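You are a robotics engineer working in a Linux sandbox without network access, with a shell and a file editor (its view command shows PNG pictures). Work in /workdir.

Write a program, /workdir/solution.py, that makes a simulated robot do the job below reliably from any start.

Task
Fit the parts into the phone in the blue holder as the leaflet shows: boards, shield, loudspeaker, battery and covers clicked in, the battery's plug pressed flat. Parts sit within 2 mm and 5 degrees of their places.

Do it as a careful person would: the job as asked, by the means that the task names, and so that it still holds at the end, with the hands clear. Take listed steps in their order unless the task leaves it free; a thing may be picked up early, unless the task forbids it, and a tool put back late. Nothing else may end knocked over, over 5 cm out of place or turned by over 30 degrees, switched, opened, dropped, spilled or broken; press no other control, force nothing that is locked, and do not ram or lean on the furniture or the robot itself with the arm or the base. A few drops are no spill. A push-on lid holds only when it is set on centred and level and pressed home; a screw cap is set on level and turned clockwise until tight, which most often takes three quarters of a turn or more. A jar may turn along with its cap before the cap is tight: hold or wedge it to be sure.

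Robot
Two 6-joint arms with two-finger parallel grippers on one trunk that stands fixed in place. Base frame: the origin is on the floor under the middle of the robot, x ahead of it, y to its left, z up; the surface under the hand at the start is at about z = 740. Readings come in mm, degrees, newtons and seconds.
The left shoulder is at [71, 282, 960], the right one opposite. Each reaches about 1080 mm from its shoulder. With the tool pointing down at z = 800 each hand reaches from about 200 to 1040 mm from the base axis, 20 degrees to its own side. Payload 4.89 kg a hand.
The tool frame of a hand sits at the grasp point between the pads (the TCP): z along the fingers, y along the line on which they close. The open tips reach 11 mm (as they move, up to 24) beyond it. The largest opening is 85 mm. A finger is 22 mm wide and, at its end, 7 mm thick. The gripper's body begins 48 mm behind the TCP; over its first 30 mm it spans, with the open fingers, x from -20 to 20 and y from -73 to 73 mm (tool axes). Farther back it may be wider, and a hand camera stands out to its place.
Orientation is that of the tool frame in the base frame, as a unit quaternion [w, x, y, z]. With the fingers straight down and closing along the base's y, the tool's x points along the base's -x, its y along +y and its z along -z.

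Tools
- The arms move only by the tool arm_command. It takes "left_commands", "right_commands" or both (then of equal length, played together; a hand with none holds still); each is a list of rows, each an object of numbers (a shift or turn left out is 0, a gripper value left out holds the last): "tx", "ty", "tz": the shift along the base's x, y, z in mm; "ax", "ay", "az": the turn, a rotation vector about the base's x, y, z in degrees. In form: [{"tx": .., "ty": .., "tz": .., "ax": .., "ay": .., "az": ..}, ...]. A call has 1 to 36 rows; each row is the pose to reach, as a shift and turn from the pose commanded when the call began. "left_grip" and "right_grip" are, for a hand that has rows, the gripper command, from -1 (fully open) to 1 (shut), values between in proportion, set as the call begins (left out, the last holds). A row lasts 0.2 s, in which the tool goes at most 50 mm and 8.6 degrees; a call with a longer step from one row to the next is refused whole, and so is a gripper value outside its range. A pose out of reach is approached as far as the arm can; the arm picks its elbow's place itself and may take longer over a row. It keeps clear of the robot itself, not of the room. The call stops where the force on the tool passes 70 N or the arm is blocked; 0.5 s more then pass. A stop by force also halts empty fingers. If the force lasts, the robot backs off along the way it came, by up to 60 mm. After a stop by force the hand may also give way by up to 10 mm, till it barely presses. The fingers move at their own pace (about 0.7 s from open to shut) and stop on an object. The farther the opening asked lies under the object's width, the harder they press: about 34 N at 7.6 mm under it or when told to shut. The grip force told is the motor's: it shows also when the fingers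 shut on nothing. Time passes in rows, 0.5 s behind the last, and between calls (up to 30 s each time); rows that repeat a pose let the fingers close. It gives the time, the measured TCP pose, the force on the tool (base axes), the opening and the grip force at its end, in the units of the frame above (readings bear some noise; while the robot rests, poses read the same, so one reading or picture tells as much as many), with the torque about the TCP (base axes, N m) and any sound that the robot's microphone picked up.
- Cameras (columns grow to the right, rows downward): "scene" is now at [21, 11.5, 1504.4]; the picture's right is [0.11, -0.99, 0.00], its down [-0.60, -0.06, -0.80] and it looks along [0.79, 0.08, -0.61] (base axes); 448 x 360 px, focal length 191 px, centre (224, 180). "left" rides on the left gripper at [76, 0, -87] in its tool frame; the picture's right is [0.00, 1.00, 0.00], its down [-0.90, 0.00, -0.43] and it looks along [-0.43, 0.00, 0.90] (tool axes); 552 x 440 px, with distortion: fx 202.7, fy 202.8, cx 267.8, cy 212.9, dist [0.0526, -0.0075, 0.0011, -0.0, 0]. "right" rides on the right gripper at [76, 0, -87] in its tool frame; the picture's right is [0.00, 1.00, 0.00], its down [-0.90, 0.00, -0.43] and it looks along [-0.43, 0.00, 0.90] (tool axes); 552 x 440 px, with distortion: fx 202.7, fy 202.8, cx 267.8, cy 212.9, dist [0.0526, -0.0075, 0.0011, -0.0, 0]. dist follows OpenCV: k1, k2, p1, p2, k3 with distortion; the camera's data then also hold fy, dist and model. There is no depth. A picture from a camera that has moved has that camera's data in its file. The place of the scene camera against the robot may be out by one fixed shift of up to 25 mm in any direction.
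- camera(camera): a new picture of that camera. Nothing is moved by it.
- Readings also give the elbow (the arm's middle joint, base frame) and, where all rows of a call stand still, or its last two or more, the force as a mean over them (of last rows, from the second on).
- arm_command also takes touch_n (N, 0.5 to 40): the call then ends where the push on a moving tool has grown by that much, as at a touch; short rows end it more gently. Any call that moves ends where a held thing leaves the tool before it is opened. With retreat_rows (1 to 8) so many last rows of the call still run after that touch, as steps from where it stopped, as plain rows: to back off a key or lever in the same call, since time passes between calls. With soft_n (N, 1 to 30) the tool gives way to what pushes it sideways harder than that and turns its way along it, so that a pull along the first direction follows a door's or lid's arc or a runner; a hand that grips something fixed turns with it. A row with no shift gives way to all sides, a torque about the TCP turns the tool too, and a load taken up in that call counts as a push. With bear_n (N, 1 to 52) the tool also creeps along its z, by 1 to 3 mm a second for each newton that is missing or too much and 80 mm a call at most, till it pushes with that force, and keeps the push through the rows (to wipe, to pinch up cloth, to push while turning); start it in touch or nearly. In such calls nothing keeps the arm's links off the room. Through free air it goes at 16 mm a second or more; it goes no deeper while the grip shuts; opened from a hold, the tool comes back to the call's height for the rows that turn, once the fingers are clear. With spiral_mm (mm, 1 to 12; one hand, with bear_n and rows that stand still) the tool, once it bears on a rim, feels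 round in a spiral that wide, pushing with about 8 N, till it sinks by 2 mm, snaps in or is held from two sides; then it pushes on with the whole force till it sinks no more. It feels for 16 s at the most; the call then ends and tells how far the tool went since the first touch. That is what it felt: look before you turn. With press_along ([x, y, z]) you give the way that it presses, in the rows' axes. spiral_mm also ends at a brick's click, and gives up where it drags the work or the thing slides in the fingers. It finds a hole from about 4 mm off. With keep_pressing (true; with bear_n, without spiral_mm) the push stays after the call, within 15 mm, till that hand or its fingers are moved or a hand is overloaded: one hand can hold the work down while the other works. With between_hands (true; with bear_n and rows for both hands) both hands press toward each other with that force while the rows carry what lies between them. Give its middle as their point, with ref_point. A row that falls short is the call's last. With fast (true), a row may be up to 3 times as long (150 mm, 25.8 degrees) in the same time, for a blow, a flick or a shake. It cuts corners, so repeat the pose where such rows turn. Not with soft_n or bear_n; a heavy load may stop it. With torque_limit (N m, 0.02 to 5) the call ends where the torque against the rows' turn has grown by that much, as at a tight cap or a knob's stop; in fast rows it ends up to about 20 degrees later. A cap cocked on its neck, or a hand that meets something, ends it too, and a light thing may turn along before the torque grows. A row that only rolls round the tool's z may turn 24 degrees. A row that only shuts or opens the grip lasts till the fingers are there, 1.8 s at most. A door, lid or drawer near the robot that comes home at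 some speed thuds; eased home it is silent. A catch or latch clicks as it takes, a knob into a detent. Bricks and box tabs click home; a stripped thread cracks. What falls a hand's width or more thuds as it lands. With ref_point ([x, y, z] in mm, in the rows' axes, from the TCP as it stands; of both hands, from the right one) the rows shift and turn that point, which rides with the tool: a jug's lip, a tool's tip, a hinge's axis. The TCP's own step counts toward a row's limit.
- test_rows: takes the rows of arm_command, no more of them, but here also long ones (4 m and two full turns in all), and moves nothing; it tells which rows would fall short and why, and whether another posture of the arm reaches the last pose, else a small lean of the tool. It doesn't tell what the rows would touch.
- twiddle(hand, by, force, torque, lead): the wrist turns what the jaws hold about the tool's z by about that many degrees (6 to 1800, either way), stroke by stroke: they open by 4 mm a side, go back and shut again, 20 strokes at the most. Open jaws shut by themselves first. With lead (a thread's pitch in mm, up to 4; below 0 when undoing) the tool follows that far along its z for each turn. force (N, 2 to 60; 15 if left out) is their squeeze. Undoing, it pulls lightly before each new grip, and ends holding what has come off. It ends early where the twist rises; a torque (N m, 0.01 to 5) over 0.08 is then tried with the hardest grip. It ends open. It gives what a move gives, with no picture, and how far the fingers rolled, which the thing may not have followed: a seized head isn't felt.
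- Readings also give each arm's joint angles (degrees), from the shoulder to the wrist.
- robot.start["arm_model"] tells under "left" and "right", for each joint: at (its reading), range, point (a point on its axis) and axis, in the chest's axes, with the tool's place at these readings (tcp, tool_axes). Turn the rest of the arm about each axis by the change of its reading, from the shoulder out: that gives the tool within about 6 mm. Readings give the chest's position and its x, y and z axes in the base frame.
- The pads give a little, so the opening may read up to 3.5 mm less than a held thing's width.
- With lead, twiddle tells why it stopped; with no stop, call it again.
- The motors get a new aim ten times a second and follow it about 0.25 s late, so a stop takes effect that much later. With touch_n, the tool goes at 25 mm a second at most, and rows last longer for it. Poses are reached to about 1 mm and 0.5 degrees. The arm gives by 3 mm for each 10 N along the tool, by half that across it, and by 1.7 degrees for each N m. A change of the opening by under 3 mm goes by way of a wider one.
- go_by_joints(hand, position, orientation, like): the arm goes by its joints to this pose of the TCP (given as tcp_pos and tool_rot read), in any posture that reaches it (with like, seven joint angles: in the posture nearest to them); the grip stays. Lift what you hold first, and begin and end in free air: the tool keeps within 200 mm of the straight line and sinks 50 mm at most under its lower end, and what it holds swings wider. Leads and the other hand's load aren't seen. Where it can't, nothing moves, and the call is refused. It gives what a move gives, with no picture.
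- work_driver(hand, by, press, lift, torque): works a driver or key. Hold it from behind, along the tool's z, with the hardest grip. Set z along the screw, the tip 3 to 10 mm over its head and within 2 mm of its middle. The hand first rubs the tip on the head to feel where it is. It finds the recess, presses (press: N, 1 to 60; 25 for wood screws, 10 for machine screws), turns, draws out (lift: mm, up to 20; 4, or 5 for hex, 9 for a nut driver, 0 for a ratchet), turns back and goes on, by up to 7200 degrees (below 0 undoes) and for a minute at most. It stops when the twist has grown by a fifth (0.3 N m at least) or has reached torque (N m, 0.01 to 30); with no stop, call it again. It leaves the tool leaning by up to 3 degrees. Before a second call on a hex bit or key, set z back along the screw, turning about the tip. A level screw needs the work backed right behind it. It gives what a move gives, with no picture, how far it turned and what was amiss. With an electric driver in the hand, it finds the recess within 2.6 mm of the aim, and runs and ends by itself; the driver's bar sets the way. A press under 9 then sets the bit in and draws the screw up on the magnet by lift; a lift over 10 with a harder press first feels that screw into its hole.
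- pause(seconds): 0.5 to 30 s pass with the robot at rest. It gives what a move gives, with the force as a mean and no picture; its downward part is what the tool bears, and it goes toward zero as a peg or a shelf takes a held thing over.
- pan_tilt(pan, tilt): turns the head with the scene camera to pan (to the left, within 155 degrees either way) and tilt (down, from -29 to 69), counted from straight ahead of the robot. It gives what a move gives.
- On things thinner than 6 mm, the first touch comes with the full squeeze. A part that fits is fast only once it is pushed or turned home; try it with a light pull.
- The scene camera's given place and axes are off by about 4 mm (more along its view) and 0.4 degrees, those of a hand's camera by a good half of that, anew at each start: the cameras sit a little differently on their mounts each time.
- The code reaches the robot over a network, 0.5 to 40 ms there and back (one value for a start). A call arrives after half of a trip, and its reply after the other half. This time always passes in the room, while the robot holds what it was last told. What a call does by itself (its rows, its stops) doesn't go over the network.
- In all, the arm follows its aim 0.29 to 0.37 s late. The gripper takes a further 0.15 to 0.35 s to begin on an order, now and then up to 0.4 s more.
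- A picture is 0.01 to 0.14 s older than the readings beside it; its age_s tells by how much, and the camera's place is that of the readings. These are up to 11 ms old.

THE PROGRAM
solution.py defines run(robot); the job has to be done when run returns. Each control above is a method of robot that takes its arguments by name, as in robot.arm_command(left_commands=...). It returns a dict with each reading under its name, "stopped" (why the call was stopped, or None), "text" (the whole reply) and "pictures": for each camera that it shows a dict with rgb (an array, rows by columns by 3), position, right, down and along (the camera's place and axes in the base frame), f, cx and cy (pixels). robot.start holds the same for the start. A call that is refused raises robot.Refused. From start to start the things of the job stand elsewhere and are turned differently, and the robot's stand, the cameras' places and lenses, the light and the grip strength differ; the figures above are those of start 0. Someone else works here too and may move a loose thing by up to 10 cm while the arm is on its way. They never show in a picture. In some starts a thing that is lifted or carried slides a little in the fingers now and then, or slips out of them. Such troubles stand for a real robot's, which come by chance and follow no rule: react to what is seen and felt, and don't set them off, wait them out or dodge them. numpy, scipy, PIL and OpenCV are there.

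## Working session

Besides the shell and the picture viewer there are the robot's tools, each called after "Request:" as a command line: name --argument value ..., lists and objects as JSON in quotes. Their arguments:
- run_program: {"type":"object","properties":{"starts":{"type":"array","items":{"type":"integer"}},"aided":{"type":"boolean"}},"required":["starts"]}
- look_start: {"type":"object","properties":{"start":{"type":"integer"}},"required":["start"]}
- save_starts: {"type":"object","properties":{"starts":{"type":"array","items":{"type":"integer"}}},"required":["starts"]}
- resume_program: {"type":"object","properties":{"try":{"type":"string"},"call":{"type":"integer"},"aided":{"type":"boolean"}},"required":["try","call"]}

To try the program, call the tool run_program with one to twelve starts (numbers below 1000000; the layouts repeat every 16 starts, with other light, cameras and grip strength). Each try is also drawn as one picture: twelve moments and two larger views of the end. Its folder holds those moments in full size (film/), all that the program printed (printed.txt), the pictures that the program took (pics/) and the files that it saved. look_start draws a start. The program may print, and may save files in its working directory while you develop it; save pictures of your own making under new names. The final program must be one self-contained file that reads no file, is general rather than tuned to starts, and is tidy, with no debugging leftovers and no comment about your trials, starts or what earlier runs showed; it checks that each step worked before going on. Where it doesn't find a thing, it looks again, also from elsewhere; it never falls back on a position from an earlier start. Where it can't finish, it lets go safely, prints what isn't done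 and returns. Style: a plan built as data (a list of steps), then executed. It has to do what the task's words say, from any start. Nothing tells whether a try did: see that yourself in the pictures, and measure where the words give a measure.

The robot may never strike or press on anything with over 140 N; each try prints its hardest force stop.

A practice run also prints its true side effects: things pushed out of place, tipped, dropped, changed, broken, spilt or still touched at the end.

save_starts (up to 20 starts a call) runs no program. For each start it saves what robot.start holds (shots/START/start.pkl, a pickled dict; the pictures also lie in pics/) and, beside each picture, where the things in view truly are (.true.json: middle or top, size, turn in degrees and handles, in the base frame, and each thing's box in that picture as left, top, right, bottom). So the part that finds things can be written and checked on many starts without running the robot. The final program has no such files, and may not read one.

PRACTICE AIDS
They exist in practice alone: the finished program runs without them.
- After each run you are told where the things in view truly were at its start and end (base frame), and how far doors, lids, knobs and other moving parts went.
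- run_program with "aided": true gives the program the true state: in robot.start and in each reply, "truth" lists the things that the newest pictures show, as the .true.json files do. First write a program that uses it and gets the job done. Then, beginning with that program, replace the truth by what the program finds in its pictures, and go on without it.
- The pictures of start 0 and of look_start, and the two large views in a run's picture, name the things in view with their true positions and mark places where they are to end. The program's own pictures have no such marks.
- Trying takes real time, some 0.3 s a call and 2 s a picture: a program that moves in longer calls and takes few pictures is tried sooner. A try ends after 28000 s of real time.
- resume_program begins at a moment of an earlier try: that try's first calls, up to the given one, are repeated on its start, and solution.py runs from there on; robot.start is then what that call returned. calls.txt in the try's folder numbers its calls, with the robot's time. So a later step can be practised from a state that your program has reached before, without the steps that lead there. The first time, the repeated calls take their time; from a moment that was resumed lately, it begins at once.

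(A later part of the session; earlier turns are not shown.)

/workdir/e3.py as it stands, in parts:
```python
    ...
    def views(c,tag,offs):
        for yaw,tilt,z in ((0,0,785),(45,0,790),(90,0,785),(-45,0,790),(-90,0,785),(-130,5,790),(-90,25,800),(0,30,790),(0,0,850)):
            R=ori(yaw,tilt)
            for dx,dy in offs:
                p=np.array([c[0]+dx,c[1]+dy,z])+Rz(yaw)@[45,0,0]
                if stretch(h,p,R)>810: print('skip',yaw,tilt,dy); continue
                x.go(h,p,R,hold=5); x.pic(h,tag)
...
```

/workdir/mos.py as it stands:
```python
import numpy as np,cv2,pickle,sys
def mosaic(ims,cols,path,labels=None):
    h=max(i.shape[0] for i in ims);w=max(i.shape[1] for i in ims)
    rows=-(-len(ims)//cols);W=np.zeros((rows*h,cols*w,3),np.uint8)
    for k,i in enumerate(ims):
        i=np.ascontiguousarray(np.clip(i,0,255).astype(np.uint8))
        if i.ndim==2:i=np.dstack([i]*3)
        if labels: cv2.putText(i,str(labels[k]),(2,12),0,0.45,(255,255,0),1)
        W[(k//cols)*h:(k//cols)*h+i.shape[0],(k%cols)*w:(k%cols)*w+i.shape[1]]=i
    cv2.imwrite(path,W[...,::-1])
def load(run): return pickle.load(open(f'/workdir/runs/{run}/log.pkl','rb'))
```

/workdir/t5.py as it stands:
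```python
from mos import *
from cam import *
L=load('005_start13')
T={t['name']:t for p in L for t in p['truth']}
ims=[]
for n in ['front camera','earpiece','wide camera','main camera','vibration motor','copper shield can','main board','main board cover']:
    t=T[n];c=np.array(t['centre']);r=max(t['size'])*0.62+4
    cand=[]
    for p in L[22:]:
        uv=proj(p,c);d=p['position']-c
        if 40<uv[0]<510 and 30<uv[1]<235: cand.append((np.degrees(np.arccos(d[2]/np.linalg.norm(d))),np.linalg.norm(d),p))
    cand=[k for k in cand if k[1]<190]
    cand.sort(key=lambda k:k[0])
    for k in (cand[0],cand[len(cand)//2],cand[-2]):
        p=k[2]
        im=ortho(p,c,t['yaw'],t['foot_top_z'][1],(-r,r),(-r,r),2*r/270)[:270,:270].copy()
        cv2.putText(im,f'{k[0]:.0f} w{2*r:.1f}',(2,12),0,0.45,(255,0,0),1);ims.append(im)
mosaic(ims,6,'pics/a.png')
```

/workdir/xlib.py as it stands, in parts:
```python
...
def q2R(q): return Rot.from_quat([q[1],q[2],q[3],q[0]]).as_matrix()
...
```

```bash
cd /workdir; grep -v stopped runs/006_start18/printed.txt | sed 's/ err.* F / F /' | head -48; python3 -c "
from mos import *
L=load('006_start18')
mosaic([p['rgb'][150:] for p in L if p['tag']=='fingers'],3,'pics/b.png')"
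sed -i "s/005_start13/006_start18/; s/for n in \[.*\]:/for n in ['charging board','loudspeaker box','white antenna cover','yellow-edged phone battery']:/; s/L\[22:\]/L[:18]/; s/270/400/g; s/mosaic(ims,6/mosaic([ims[i*3+j] for j in range(3) for i in range(4)],4/" t5.py; python3 t5.py
```

```text
grip -1 t 105.7 p [659.5 -51.  790. ] F [-0.5, 0.5, -0.9] T [-0.03, -0.02, -0.03] w 85.1 0.0
grip -0.5 t 108.4 p [659.5 -51.  790.1] F [0.5, 0.7, -0.1] T [0.02, 0.0, -0.04] w 64.2 0.1
grip 0 t 110.9 p [659.5 -51.  790.1] F [-0.8, -0.1, 0.2] T [0.02, 0.01, -0.03] w 42.3 0.1
grip 0.4 t 113.4 p [659.5 -51.  790.1] F [0.1, 0.4, 1.1] T [-0.01, 0.01, -0.02] w 25.4 0.0
grip 0.7 t 115.9 p [659.5 -51.  790.1] F [-0.1, 0.0, 0.7] T [-0.01, 0.0, 0.01] w 13.3 0.0
grip 1 t 118.4 p [659.5 -51.  790. ] F [0.6, 0.7, -0.2] T [0.0, 0.02, 0.02] w 0.3 26.0
axis 0
[[-0.5 -0.5  0.4  0.1  1.4  2.3  2.3  2.3  2.3  1.3  0.2 -2.7  0.1]
 [-1.  -1.  -1.2  0.1  0.1  0.   0.   0.1  0.1  0.   0.   0.   0. ]
 [ 0.1  0.1  0.1 -0.1  0.  -0.2 -0.2 -0.2 -0.2 -0.1  0.1  0.  -0.5]]
axis 1
[[ 0.   0.   0.1  0.1  0.1  0.1  0.1  0.1  0.1  0.1  0.1  0.2  0.1]
 [ 0.1  0.1  1.1  1.1  1.1  3.   2.9  2.   2.   2.  -0.2 -3.2 -0.1]
 [-0.5 -0.5 -0.5 -0.4 -0.4 -0.6 -0.5 -0.4 -0.4 -0.4  0.5  0.   0. ]]
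axis 2
[[ 0.1  0.2  0.3  0.2  0.2  0.   0.   0.   0.1  0.3  0.2  0.2  0.2]
 [-0.1 -0.2  0.   0.  -0.2 -0.1 -0.1 -0.1 -0.2 -0.2 -0.1 -0.1 -0.2]
 [ 0.   0.   1.   0.9  1.9  3.1  3.1  3.1  1.8  1.4  0.  -2.9  0.3]]
touch 1 0 t 172.9 p [659.9 -50.1 764. ] F [0.6, -0.2, 0.1] T [-0.01, -0.02, 0.01] w 0.3 26.2
   after t 174.4 p [660.  -50.1 764. ] F [0.0, -0.1, -0.2] T [0.0, 0.0, 0.02] w 0.3 25.8
   up3 t 175.8 p [660.  -50.1 767. ] F [0.2, 0.3, 1.2] T [0.01, 0.01, 0.0] w 0.3 25.9
touch 0.7 0 t 180.9 p [659.8 -50.1 764.3] F [0.0, 0.6, 0.5] T [0.02, 0.01, -0.03] w 12.7 0.1
   after t 182.4 p [659.8 -50.  764.3] F [0.5, -0.1, -0.1] T [-0.01, 0.04, -0.03] w 12.7 0.0
   up3 t 183.9 p [659.9 -49.9 767.4] F [0.2, 0.2, -0.5] T [0.01, -0.03, -0.01] w 12.7 0.1
touch 0.4 0 t 189.3 p [660.1 -50.2 763.9] F [-0.3, -0.2, -0.2] T [-0.01, -0.02, -0.02] w 26.3 0.0
   after t 190.8 p [660.1 -50.2 763.9] F [-0.7, -0.7, 0.3] T [-0.03, 0.0, 0.03] w 26.3 0.0
   up3 t 192.3 p [660.2 -50.1 765.7] F [0.5, 0.1, 0.1] T [0.02, -0.03, 0.01] w 26.3 0.0
touch 0 0 t 198.1 p [659.8 -50.1 761.9] F [-0.7, -0.2, 0.5] T [-0.01, 0.02, -0.04] w 42.8 0.1
   after t 199.6 p [659.8 -50.1 762. ] F [0.7, -0.3, 0.2] T [0.0, -0.03, 0.02] w 42.8 0.1
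   up3 t 201.1 p [659.9 -50.1 765.1] F [-0.7, 0.4, 0.5] T [0.02, 0.0, 0.05] w 42.8 0.0
touch -0.5 0 t 207.6 p [660.7 -50.  758. ] F [0.0, 0.0, 0.4] T [-0.03, -0.02, -0.01] w 64.3 1.1
   after t 209.1 p [660.7 -50.  758. ] F [-0.4, -0.3, 0.6] T [0.01, -0.01, -0.01] w 64.3 0.3
   up3 t 210.6 p [660.5 -50.1 760.9] F [-0.1, -0.1, 0.3] T [-0.02, 0.0, -0.01] w 64.3 0.0
touch -1 0 t 219.2 p [659.8 -49.6 750.9] F [-0.3, -0.3, 0.2] T [-0.01, 0.01, 0.0] w 85.4 0.2
   after t 220.7 p [659.8 -49.6 750.9] F [-0.4, 0.7, -0.2] T [0.02, 0.01, 0.02] w 85.4 0.4
   up3 t 222.2 p [659.8 -49.7 753.5] F [0.2, 0.7, -0.3] T [0.02, -0.02, 0.0] w 84.6 0.1
touch 0.7 5 t 227.1 p [660.1 -50.1 765. ] F [-0.2, -0.5, 1.3] T [0.01, -0.02, -0.02] w 12.4 0.0
   after t 228.6 p [660.1 -50.  765.1] F [-0.2, 0.2, 0.9] T [-0.01, -0.01, 0.01] w 12.4 0.1
   up3 t 230.1 p [659.2 -50.1 768.2] F [0.3, 0.4, 0.4] T [0.0, 0.01, -0.04] w 12.4 0.0
touch 0.7 10 t 234.7 p [660.5 -50.3 766. ] F [0.6, 0.2, 1.9] T [-0.02, 0.0, -0.02] w 12.4 0.0
   after t 236.2 p [660.5 -50.3 766. ] F [-0.2, -0.2, -0.7] T [0.02, 0.0, 0.02] w 12.4 0.0
   up3 t 237.7 p [660.6 -50.2 769. ] F [-0.6, 0.4, 0.9] T [-0.01, 0.01, 0.01] w 12.4 0.1
touch 0.7 20 t 242.5 p [660.1 -49.8 766.7] F [-1.0, -0.5, 1.5] T [0.02, -0.02, 0.01] w 12.4 0.0
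   after t 244.0 p [660.2 -49.8 766.7] F [0.0, 0.5, -0.3] T [0.0, 0.02, 0.01] w 12.4 0.1
   up3 t 245.5 p [660.2 -49.8 769.7] F [-0.2, 0.0, 0.0] T [-0.03, -0.01, 0.02] w 12.4 0.0
touch 0.7 30 t 250.1 p [660.  -49.9 766.5] F [0.4, -0.2, 0.3] T [0.02, -0.05, 0.02] w 12.4 0.0
   after t 251.6 p [660.  -49.9 766.5] F [-0.5, 1.1, -0.4] T [0.01, 0.01, -0.01] w 12.4 0.1
   up3 t 253.1 p [659.9 -49.8 768.8] F [0.4, -0.4, 0.0] T [0.01, -0.05, 0.02] w 12.4 0.1
```

View /workdir/pics/a.png

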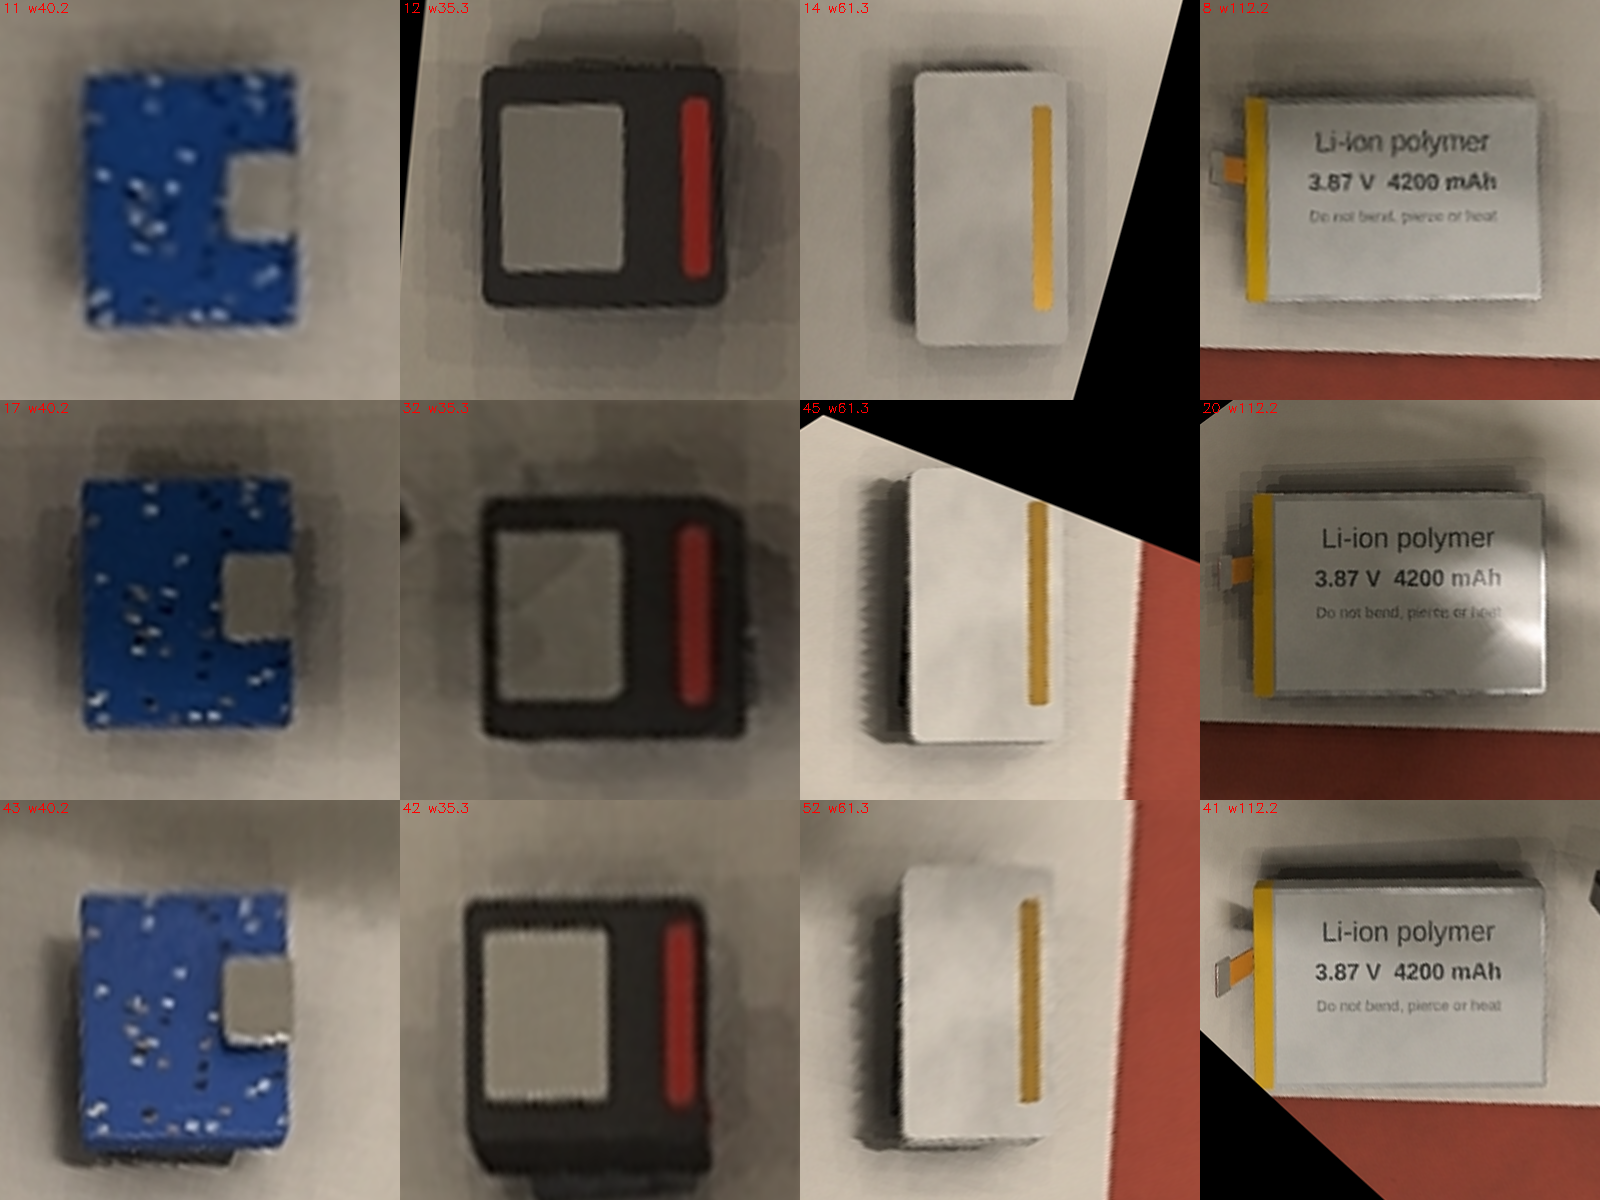

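View /workdir/pics/b.png

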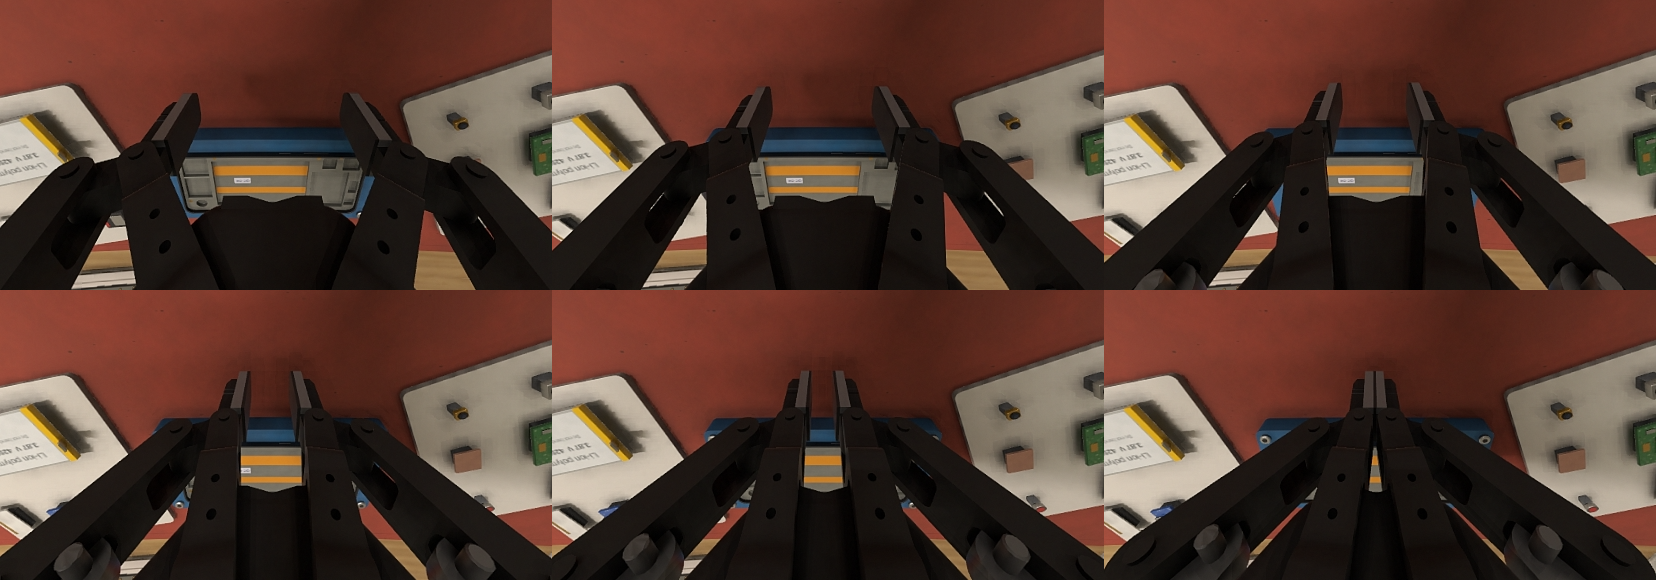

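```bash
mkdir -p /workdir/src; cd /workdir; cat > fit0.py <<'E'
import numpy as np, cv2
from scipy.special import ndtr
from scipy.spatial.transform import Rotation as Rot
np.set_printoptions(precision=2,suppress=True,linewidth=200)
CELL=10
def frame(p=(0,0,0),R=None):
    T=np.eye(4);T[:3,3]=p
    if R is not None:T[:3,:3]=R
    return T
def nudge(v): return frame(v[:3],Rot.from_rotvec(v[3:6],degrees=True).as_matrix())
def flat(x,y,z,yaw): return nudge([x,y,z,0,0,yaw])
inv=np.linalg.inv
def vec(T): return np.r_[T[:3,3],Rot.from_matrix(T[:3,:3]).as_rotvec(degrees=True)]
def outline(x,y,w,h,r):
    r=max(min(r,w/2-1e-3,h/2-1e-3),0)
    if r<0.05: return np.array([[x+w/2,y+h/2],[x-w/2,y+h/2],[x-w/2,y-h/2],[x+w/2,y-h/2]])
    n=3 if r<1.6 else 5
    a=(np.arange(4*n)+.5)*np.pi/2/n;c,s=np.cos(a),np.sin(a);k=r/np.cos(np.pi/4/n)
    return np.c_[x+np.sign(c)*(w/2-r)+k*c,y+np.sign(s)*(h/2-r)+k*s]
def ring(P): return np.stack([P,np.roll(P,-1,0)],1)
def points(model):
    out=[]
    for b in model:
        o=outline(*b[:5]);out+= [np.c_[o,np.full(len(o),b[6])],np.c_[o,np.full(len(o),b[5])]]
    return out
def regions(model,eye):
    pts=points(model);out=[];k=0;own=[]
    for j,(b,top,bot) in enumerate(zip(model,pts[::2],pts[1::2])):
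        n=len(top);i=np.arange(n)+k
        if b[5]>b[6]:
            out+=[ring(i+n),np.r_[ring(i),ring(i+n)]]
        else:
            out.append(ring(i))
            if b[6]>b[5]:
                s=eye+(bot-eye)*(eye[2]-b[6])/(eye[2]-b[5])
                out.append(ring(k+cv2.convexHull(np.r_[top,s][:,:2].astype(np.float32),returnPoints=False)[:,0]))
        k+=2*n;own+=[j]*(len(out)-len(own))
    return np.vstack(pts),out,own
def lines(P,E,T):
    Q=P@T[:3,:3].T+T[:3,3];n=np.cross(Q[E[:,1]],Q[E[:,0]])
    return n/np.hypot(n[:,0],n[:,1])[:,None]
_r={}
def rays(p):
    key=(p['f'],p['cx'],p['cy'])
    if key not in _r:
        h,w=p['rgb'].shape[:2];uv=np.stack(np.meshgrid(np.arange(w),np.arange(h)),-1).reshape(-1,1,2).astype(float)
        K=np.array([[p['f'],0,p['cx']],[0,p.get('fy',p['f']),p['cy']],[0,0,1]])
        n=cv2.undistortPointsIter(uv,K,np.array(p.get('dist',np.zeros(5)),float),None,None,(3,30,1e-9)).reshape(h,w,2)
        _r[key]=np.dstack([n,np.ones((h,w))]).astype(np.float32)
    return _r[key]
def tiles(a):
    v=np.lib.stride_tricks.sliding_window_view(a,(CELL,CELL),(0,1));h=CELL//2
    return np.concatenate([v[o::CELL,o::CELL].reshape(-1,a.shape[2],CELL*CELL) for o in (0,h)]).transpose(0,2,1)
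def tip(w): return np.interp(w,[0,12.7,26.3,42.8,64.3,85.4],[24.1,24.3,23.7,22.0,18.0,10.9])
s_,c_=0.4305,np.sqrt(1-.4305**2)
MOUNT=frame([75.75,0,-86.8],np.array([[0,1,0],[-c_,0,-s_],[-s_,0,c_]]).T)
class View:
    def __init__(s,p):
        s.p=p;s.f=p['f'];s.rgb=p['rgb'].astype(np.float32)
        R=Rot.from_matrix(np.c_[p['right'],p['down'],p['along']]).as_matrix()
        s.given=frame(p['position'],R);s.T=s.given;s.sigma=0.8
        w=p['read'][p['cam']+'_grip_width'];L=tip(w);m=np.ones(p['rgb'].shape[:2],np.uint8);s.w=w
        for sg in(1,-1):
            y=w/2
            for hull in([(x,yy,z) for x in(-11.5,11.5) for yy,z in((y-.5,L+1),(y+8,L+1),(y-.5,L-40),(y+20,L-40))],
                        [(x,yy,z) for x in(-14,14) for yy,z in((y-1,L-38),(y+26,L-36),(y*.3+8,-58),(85,-58),(y*.5+48,L-40-(85-w)*.3))],
                        [(x,yy,z) for x in(-20,20) for yy in(-60,60) for z in(-47,-90)]):
                H=np.array(hull)*[1,sg,1];Q=(H-MOUNT[:3,3])@MOUNT[:3,:3]
                cv2.fillConvexPoly(m,cv2.convexHull(s.pix(Q).round().astype(np.int32)),0)
        s.free=m;s.lv={}
    def pix(s,Q):
        p=s.p;x=Q[...,0]/Q[...,2];y=Q[...,1]/Q[...,2]
        k1,k2,p1,p2,k3=p['dist'];r=np.minimum(x*x+y*y,4);g=1+r*(k1+r*(k2+r*k3))
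        return np.stack([p['f']*(x*g+2*p1*x*y+p2*(r+2*x*x))+p['cx'],p['fy']*(y*g+p1*(r+2*y*y)+2*p2*x*y)+p['cy']],-1)
    def ortho(s,T,z,xr,yr,res):
        X,Y=np.meshgrid(np.arange(xr[0],xr[1],res)+res/2,np.arange(yr[1],yr[0],-res)-res/2)
        M=inv(s.T)@T;Q=np.dstack([X,Y,X*0+z])@M[:3,:3].T+M[:3,3];uv=s.pix(Q).astype(np.float32)
        return cv2.remap(s.rgb,uv[...,0],uv[...,1],cv2.INTER_CUBIC),cv2.remap(s.free,uv[...,0],uv[...,1],cv2.INTER_NEAREST)*(Q[...,2]>1)
    def level(s,k):
        if k not in s.lv:
            sh=lambda a:cv2.resize(a,None,fx=1/k,fy=1/k,interpolation=cv2.INTER_AREA) if k>1 else a
            im=s.rgb if k==1 else cv2.GaussianBlur(s.rgb,(0,0),k*.8)
            ok=tiles((sh(s.free.astype(np.float32))>.99)[...,None])[...,0];keep=ok.mean(1)>.4
            r=tiles(sh(rays(s.p)))[keep]
            s.lv[k]=(tiles(sh(im))[keep],r,ok[keep].astype(np.float32),r.mean(1))
        return s.lv[k]
def compare(view,model,M,variants,k=1,dsig=False,full=False):
    """M: model->camera. variants: list of (points or None, M) for unit steps. Returns H,g,cost."""
    I,R,ok,mid=view.level(k);f=view.f/k;sg=view.sigma if k==1 else np.hypot(view.sigma/k,.85)
    P,regs,own=regions(model,inv(M)[:3,3]);E=np.vstack(regs);L=lines(P,E,M)*f/sg
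    dL=np.stack([(lines(P if Q is None else Q,E,N)*f/sg-L)/h for Q,N,h in variants],-1).astype(np.float32)
    L=L.astype(np.float32);cnt=np.zeros(len(I),int);pairs=[];e0=0
    for j,r in enumerate(regs):
        l=L[e0:e0+len(r)];c=np.nonzero(np.abs((mid@l.T).min(1))<CELL*.7/sg+1.5)[0]
        if len(c):
            d=R[c]@l.T;a=d.argmin(2);pairs.append((c,cnt[c].copy(),np.take_along_axis(d,a[...,None],2)[...,0],a+e0));cnt[c]+=1
        e0+=len(r)
    n=len(variants)+dsig
    if not pairs: return np.zeros((n,n)),np.zeros(n),0
    c,slot,S,act=(np.concatenate(x) for x in zip(*pairs))
    use,ci=np.unique(c,return_inverse=True);K=cnt.max()+1;o=ok[use][...,None]
    A=np.zeros((len(use),CELL*CELL,K),np.float32);A[ci,:,slot]=ndtr(S)-.5;A[...,-1]=1;A*=o;Y=I[use]*o
    At=A.transpose(0,2,1);G=inv(At@A+np.diag([.15]*(K-1)+[1e-6]).astype(np.float32))@At
    C=G@Y;res=Y-A@C;npx=o.sum((1,2))
    var=(res**2).sum((1,2))/npx/3;tot=(((Y-Y.sum(1,keepdims=True)/npx[:,None,None])*o)**2).sum((1,2))/npx/3
    dS=np.einsum('cpi,cpin->cpn',R[c],dL[act])
    if dsig: dS=np.concatenate([dS,-S[...,None]/sg],2)
    D=np.zeros((len(use),CELL*CELL,n,K),np.float32);D[ci,:,:,slot]=dS*(np.exp(-S*S/2)*.3989*ok[c])[...,None]
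    J=(D.reshape(len(use),-1,K)@C).reshape(len(use),CELL*CELL,-1);J-=A@(G@J)
    w=1/np.sqrt(var+6)
    J=(J.reshape(len(use),-1,n,3)*w[:,None,None,None]).transpose(0,1,3,2).reshape(len(use),-1,n);r=(res*w[:,None,None]).reshape(len(use),-1)
    gain=np.log((tot+6)/(var+6))
    if full: return dict(mid=mid[use],var=var,tot=tot,J=J,r=r)
    J=J.reshape(-1,n).astype(float)
    return J.T@J,J.T@r.ravel(),gain.mean()
STEP=np.eye(6)*.01
def fit(views,model,T,free=(0,1,5),levels=(2,1),it=8):
    free=list(free)
    for k in levels:
        for _ in range(it):
            H=np.eye(len(free))*1.;g=0;sc=[]
            for v in views:
                M=inv(v.T)@T;h,b,s=compare(v,model,M,[(None,M@nudge(STEP[i]),.01) for i in free],k);H=H+h;g=g+b;sc.append(s)
            d=np.zeros(6);d[free]=np.linalg.solve(H,g)*1.3;T=T@nudge(d)
            if np.abs(d).max()<.01*k:break
    return T,np.mean(sc)
def draw(view,model,T,zoom=4,margin=10,size=None):
    M=inv(view.T)@T;P,regs,own=regions(model,inv(M)[:3,3]);Q=P@M[:3,:3].T+M[:3,3];uv=view.pix(Q)
    lo=np.maximum(uv.min(0)-margin,0);hi=np.minimum(uv.max(0)+margin,[551,439])
    if size: zoom=size/max(1,(hi-lo).max())
    A=np.array([[zoom,0,-lo[0]*zoom],[0,zoom,-lo[1]*zoom]])
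    im=cv2.warpAffine(view.p['rgb'],A,(size,size) if size else tuple(((hi-lo)*zoom).astype(int)),flags=cv2.INTER_CUBIC)
    for a,b in np.vstack(regs):
        q=view.pix(np.linspace(Q[a],Q[b],12));cv2.polylines(im,[((q-lo)*zoom*16).astype(np.int32)],False,(0,255,0),1,cv2.LINE_AA,4)
    return im
def bundle(views,model,T,X,params=(),freeT=(0,1,2,5),freeX=range(6),levels=(2,1),it=6,verbose=True):
    """params: list of lists of (block,field,coef)"""
    model=[list(b) for b in model];freeT=list(freeT);freeX=list(freeX)
    def apply(m,d):
        m=[list(b) for b in m]
        for pr,x in zip(params,d):
            for b,f_,c in pr:m[b][f_]+=c*x
        return m
    for k in levels:
        for _ in range(it):
            Ps=[np.vstack(points(apply(model,e*.0005))) for e in np.eye(len(params))]
            n=len(freeT)+len(freeX)+len(params)+1;H=np.eye(n)*20.;g=0;sc=[]
            for v in views:
                v.T=v.given@X;M=inv(v.T)@T
                var=[(None,M@nudge(STEP[i]),.01) for i in freeT]+[(None,nudge(-STEP[i])@M,.01) for i in freeX]+[(P,M,.0005) for P in Ps]
                h,b,s=compare(v,model,M,var,k,True);H=H+h;g=g+b;sc.append(s)
            if k>1:H[-1,-1]+=1e12
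            d=np.linalg.solve(H,g)*1.2;a=np.zeros(6);a[freeT]=d[:len(freeT)];T=T@nudge(a)
            a=np.zeros(6);a[freeX]=d[len(freeT):len(freeT)+len(freeX)];X=X@nudge(a)
            model=apply(model,d[len(freeT)+len(freeX):-1])
            for v in views:v.sigma=max(.45,v.sigma+d[-1]*.7);v.T=v.given@X
        if verbose:print(k,'step',np.abs(d).max().round(3),'score',np.mean(sc).round(3),'T',vec(T),'X',vec(X),'sig',round(views[0].sigma,2))
    return model,T,X
E
cat > c1.py <<'E'
from fit0 import *
from mos import *
import time
L=load('005_start13');V=[View(p) for p in L if p['tag']=='phone']
m=[[0,0,192,104,6,-10,6],[9.5,12.5,78,8,0,3,3],[9.5,-14,78,12,0,3,3],[25,-1,15,7,0,3,3]]+[[a*89,b*45,9,9,4.5,7,7] for a in(1,-1) for b in (1,-1)]
T=flat(765,0,750,-90);t=time.time()
m,T,X=bundle(V,m,T,np.eye(4),levels=(4,2));print(time.time()-t)
par=[[(0,2,1)],[(0,3,1)],[(0,6,1)],[(1,1,1)],[(1,3,1)],[(2,1,1)],[(2,3,1)],[(3,0,1)],[(3,1,1)],[(3,2,1)],[(3,3,1)],[(b,f,1) for b in(1,2,3) for f in(5,6)],
 [(b,0,np.sign(m[b][0])) for b in range(4,8)],[(b,1,np.sign(m[b][1])) for b in range(4,8)],[(b,f,1) for b in range(4,8) for f in(5,6)]]
m,T,X=bundle(V,m,T,X,par);print(np.array(m),time.time()-t)
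pickle.dump((m,T,X),open('c1.pkl','wb'))
for v in V:
    T2,s=fit([v],m,T,(0,1,2,5),(1,));print(vec(inv(T)@T2),round(s,2))
mosaic([draw(V[0],m,T,3),V[0].rgb*(.6+.4*V[0].free[...,None])+60*(1-V[0].free[...,None])],1,'pics/a.png')
E
python3 c1.py
```

```text
4 step 0.049 score 1.217 T [766.45  -1.47 748.67  -0.    -0.   -90.02] X [ 0.49  1.33  2.62  0.02  0.21 -0.03] sig 0.8
2 step 0.013 score 1.541 T [766.4   -1.94 748.26  -0.    -0.   -90.01] X [ 0.65  1.08  2.15 -0.14  0.17 -0.08] sig 0.8
2.279134750366211
2 step 0.333 score 1.713 T [766.41  -0.01 746.72   0.     0.   -90.  ] X [ 0.65  0.93  2.9  -0.13  0.19 -0.08] sig 0.8
1 step 0.056 score 1.637 T [766.43   0.02 748.73   0.     0.   -90.  ] X [ 0.59  0.86  2.98 -0.17  0.21 -0.09] sig 0.99
[[  0.     0.   195.67 103.54   6.   -10.     4.93]
 [  9.5   11.94  78.     7.95   0.     3.94   3.94]
 [  9.5  -13.92  78.    11.91   0.     3.94   3.94]
 [ 26.02  -0.99  14.84   6.94   0.     3.94   3.94]
 [ 89.36  43.4    9.     9.     4.5    7.17   7.17]
 [ 89.36 -43.4    9.     9.     4.5    7.17   7.17]
 [-89.36  43.4    9.     9.     4.5    7.17   7.17]
 [-89.36 -43.4    9.     9.     4.5    7.17   7.17]] 9.34751582145691
[-0.23 -0.02 -0.37  0.    0.    0.08] 1.66
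[-0.03 -0.19 -0.06  0.    0.    0.02] 1.68
[-0.02 -0.04 -0.01  0.    0.   -0.03] 1.62
[ 0.07  0.12 -0.08  0.    0.   -0.02] 1.82
[-0.1   0.02 -0.03  0.    0.   -0.03] 1.34
[-0.1   0.03 -0.17  0.    0.   -0.01] 1.54
[-0.17  0.06 -0.04  0.    0.    0.02] 2.03
[-0.07  0.03 -0.04  0.    0.    0.03] 1.93
[ 0.13  0.01 -0.13  0.    0.   -0.01] 1.79
[ 0.09 -0.   -0.04  0.    0.   -0.03] 1.66
[-0.15 -0.04  0.04  0.    0.    0.05] 1.29
[ 0.03 -0.14  0.01  0.    0.    0.01] 1.58
[-0.19  0.03  0.01  0.    0.   -0.01] 1.5
[-0.   -0.07  0.18  0.    0.   -0.01] 1.54
[ 0.03  0.02  0.02  0.    0.   -0.07] 2.03
[ 0.05  0.09  0.07  0.    0.   -0.03] 1.62
[ 0.15 -0.05 -0.01  0.    0.   -0.03] 1.66
[ 0.11  0.05 -0.12  0.    0.   -0.01] 1.67
[-0.16 -0.14 -0.17  0.    0.    0.02] 1.64
[-0.1   0.03 -0.1   0.    0.    0.02] 1.78
```

View /workdir/pics/a.png

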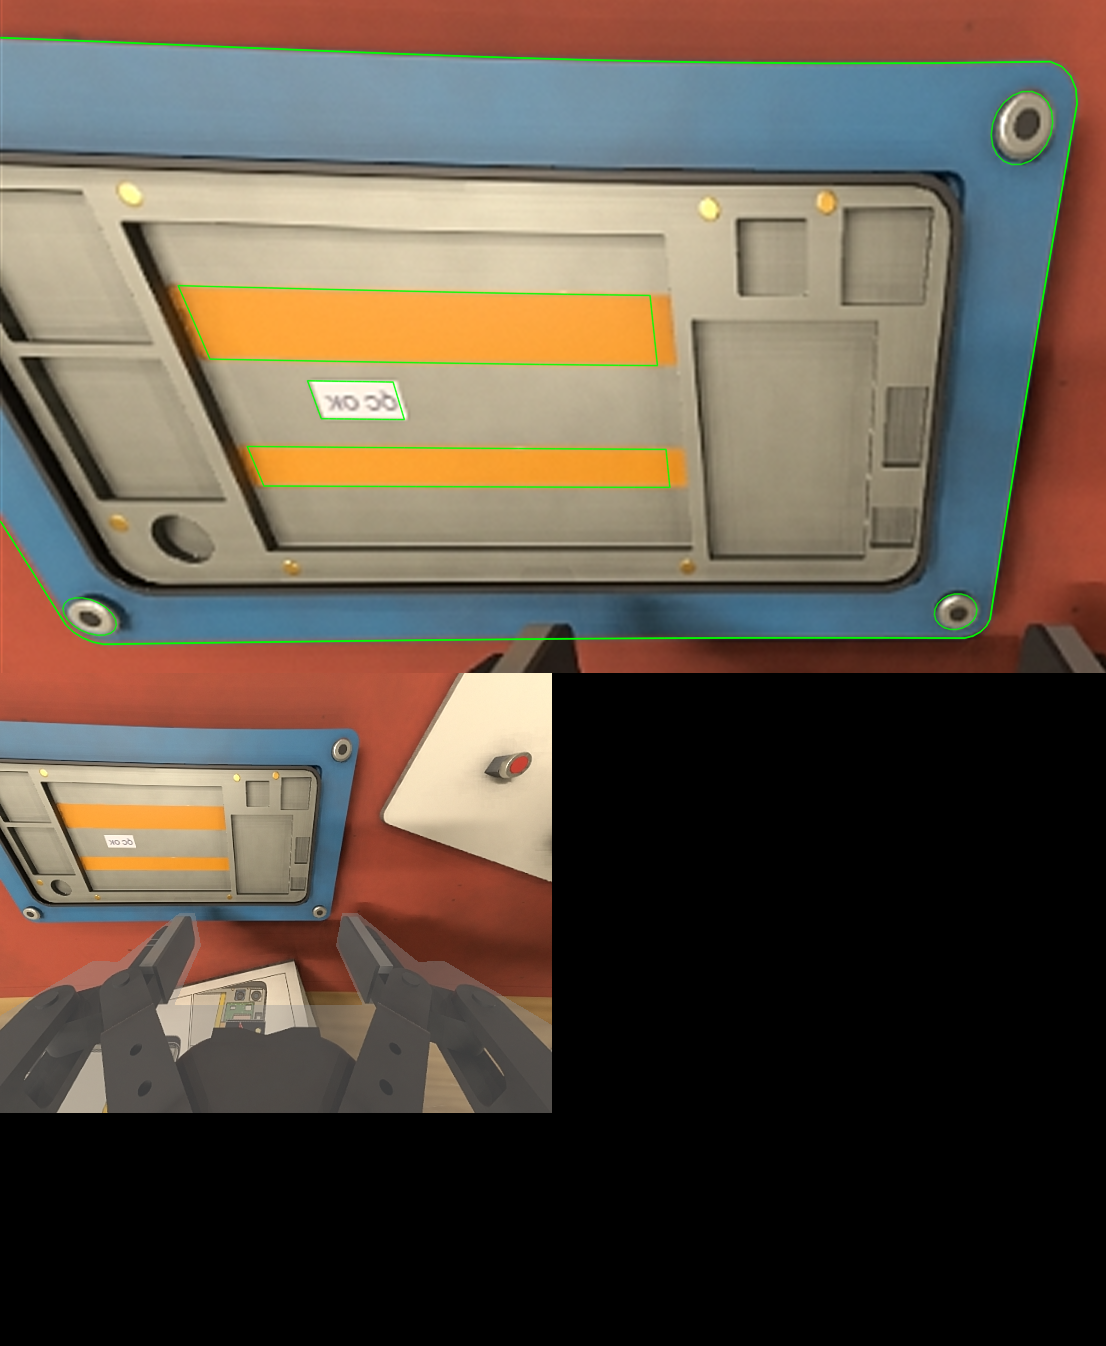

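```bash
cd /workdir; cat >> fit0.py <<'E'
def views_of(L):
    V=[View(p) for p in L]
    for h in('left','right'):
        W=[v for v in V if v.p['cam']==h]
        if not W: continue
        d=np.array([(v.given@inv(MOUNT))[:3,3]-v.p['read'][h+'_tcp_pos'] for v in W]);print(h,'offset',np.median(d,0),d.std(0))
        for v in W: v.given=frame(-np.median(d,0))@v.given;v.T=v.given
    return V
def avg(V,T,z,xr,yr,res,grid=10,maxang=50):
    acc=0;wt=1e-12
    X,Y=np.meshgrid(np.arange(xr[0],xr[1],res)+res/2,np.arange(yr[1],yr[0],-res)-res/2)
    for v in V:
        im,ok=v.ortho(T,z,xr,yr,res);e=(inv(T)@v.T)[:3,3];d=np.sqrt((X-e[0])**2+(Y-e[1])**2+(z-e[2])**2)
        w=ok*((e[2]-z)/d)**4*(150/d)**4*((e[2]-z)/d>np.cos(np.radians(maxang)));acc=acc+im*w[...,None];wt=wt+w
    im=np.clip(acc/wt[...,None],0,255).astype(np.uint8)
    if grid:
        for x in np.arange(np.ceil(xr[0]/grid)*grid,xr[1],grid):
            u=int((x-xr[0])/res);cv2.putText(im,f'{x:.0f}',(u-8,10),0,.35,(255,0,255))
            for y in np.arange(np.ceil(yr[0]/grid)*grid,yr[1],grid):
                w=int((yr[1]-y)/res);cv2.drawMarker(im,(u,w),(255,0,255),0,5)
        for y in np.arange(np.ceil(yr[0]/grid)*grid,yr[1],grid):cv2.putText(im,f'{y:.0f}',(0,int((yr[1]-y)/res)+4),0,.35,(255,0,255))
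    return im
E
cat > c2.py <<'E'
from fit0 import *
from mos import *
from xlib import q2R
for run in('005_start13','006_start18'):
    L=load(run);A=[];b=[];rv=[]
    for p in L:
        R=np.c_[p['right'],p['down'],p['along']]@MOUNT[:3,:3].T;h=p['cam'];A.append(np.c_[R,np.eye(3)]);b.append(p['position']-p['read'][h+'_tcp_pos'])
        rv.append(Rot.from_matrix(q2R(p['read'][h+'_tool_rot']).T@R).as_rotvec(degrees=True))
    x=np.linalg.lstsq(np.vstack(A),np.hstack(b),rcond=None)[0];print(x,(np.vstack(A)@x-np.hstack(b)).std(),np.mean(rv,0),np.std(rv,0))
L=load('005_start13');V=[v for v in views_of(L) if v.p['tag']=='phone']
m,T,X=pickle.load(open('c1.pkl','rb'));m[0][5]=-8.7
m,T,X=bundle(V,m,T,X)
T[2,3]=750
mosaic([avg(V,T,5.5,(-100,100),(-54,54),.12)],1,'pics/a.png')
E
python3 c2.py
```

```text
[ 75.63  -0.06 -87.18   1.44  -0.06  -0.38] 0.16684672582601429 [-0.02 -0.    0.06] [0.07 0.07 0.05]
[ 75.72   0.11 -87.2    0.11   0.31  -0.35] 0.1749623075055151 [-0.05 -0.01 -0.04] [0.08 0.07 0.04]
left offset [ 1.49 -0.08  0.05] [0.15 0.19 0.2 ]
2 step 0.0 score 1.705 T [764.93   0.08 748.69   0.     0.   -90.  ] X [ 0.63  0.93  3.03 -0.13  0.2  -0.08] sig 0.8
1 step 0.001 score 1.637 T [764.94   0.1  748.69   0.     0.   -90.  ] X [ 0.59  0.85  2.98 -0.17  0.21 -0.09] sig 0.99
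```

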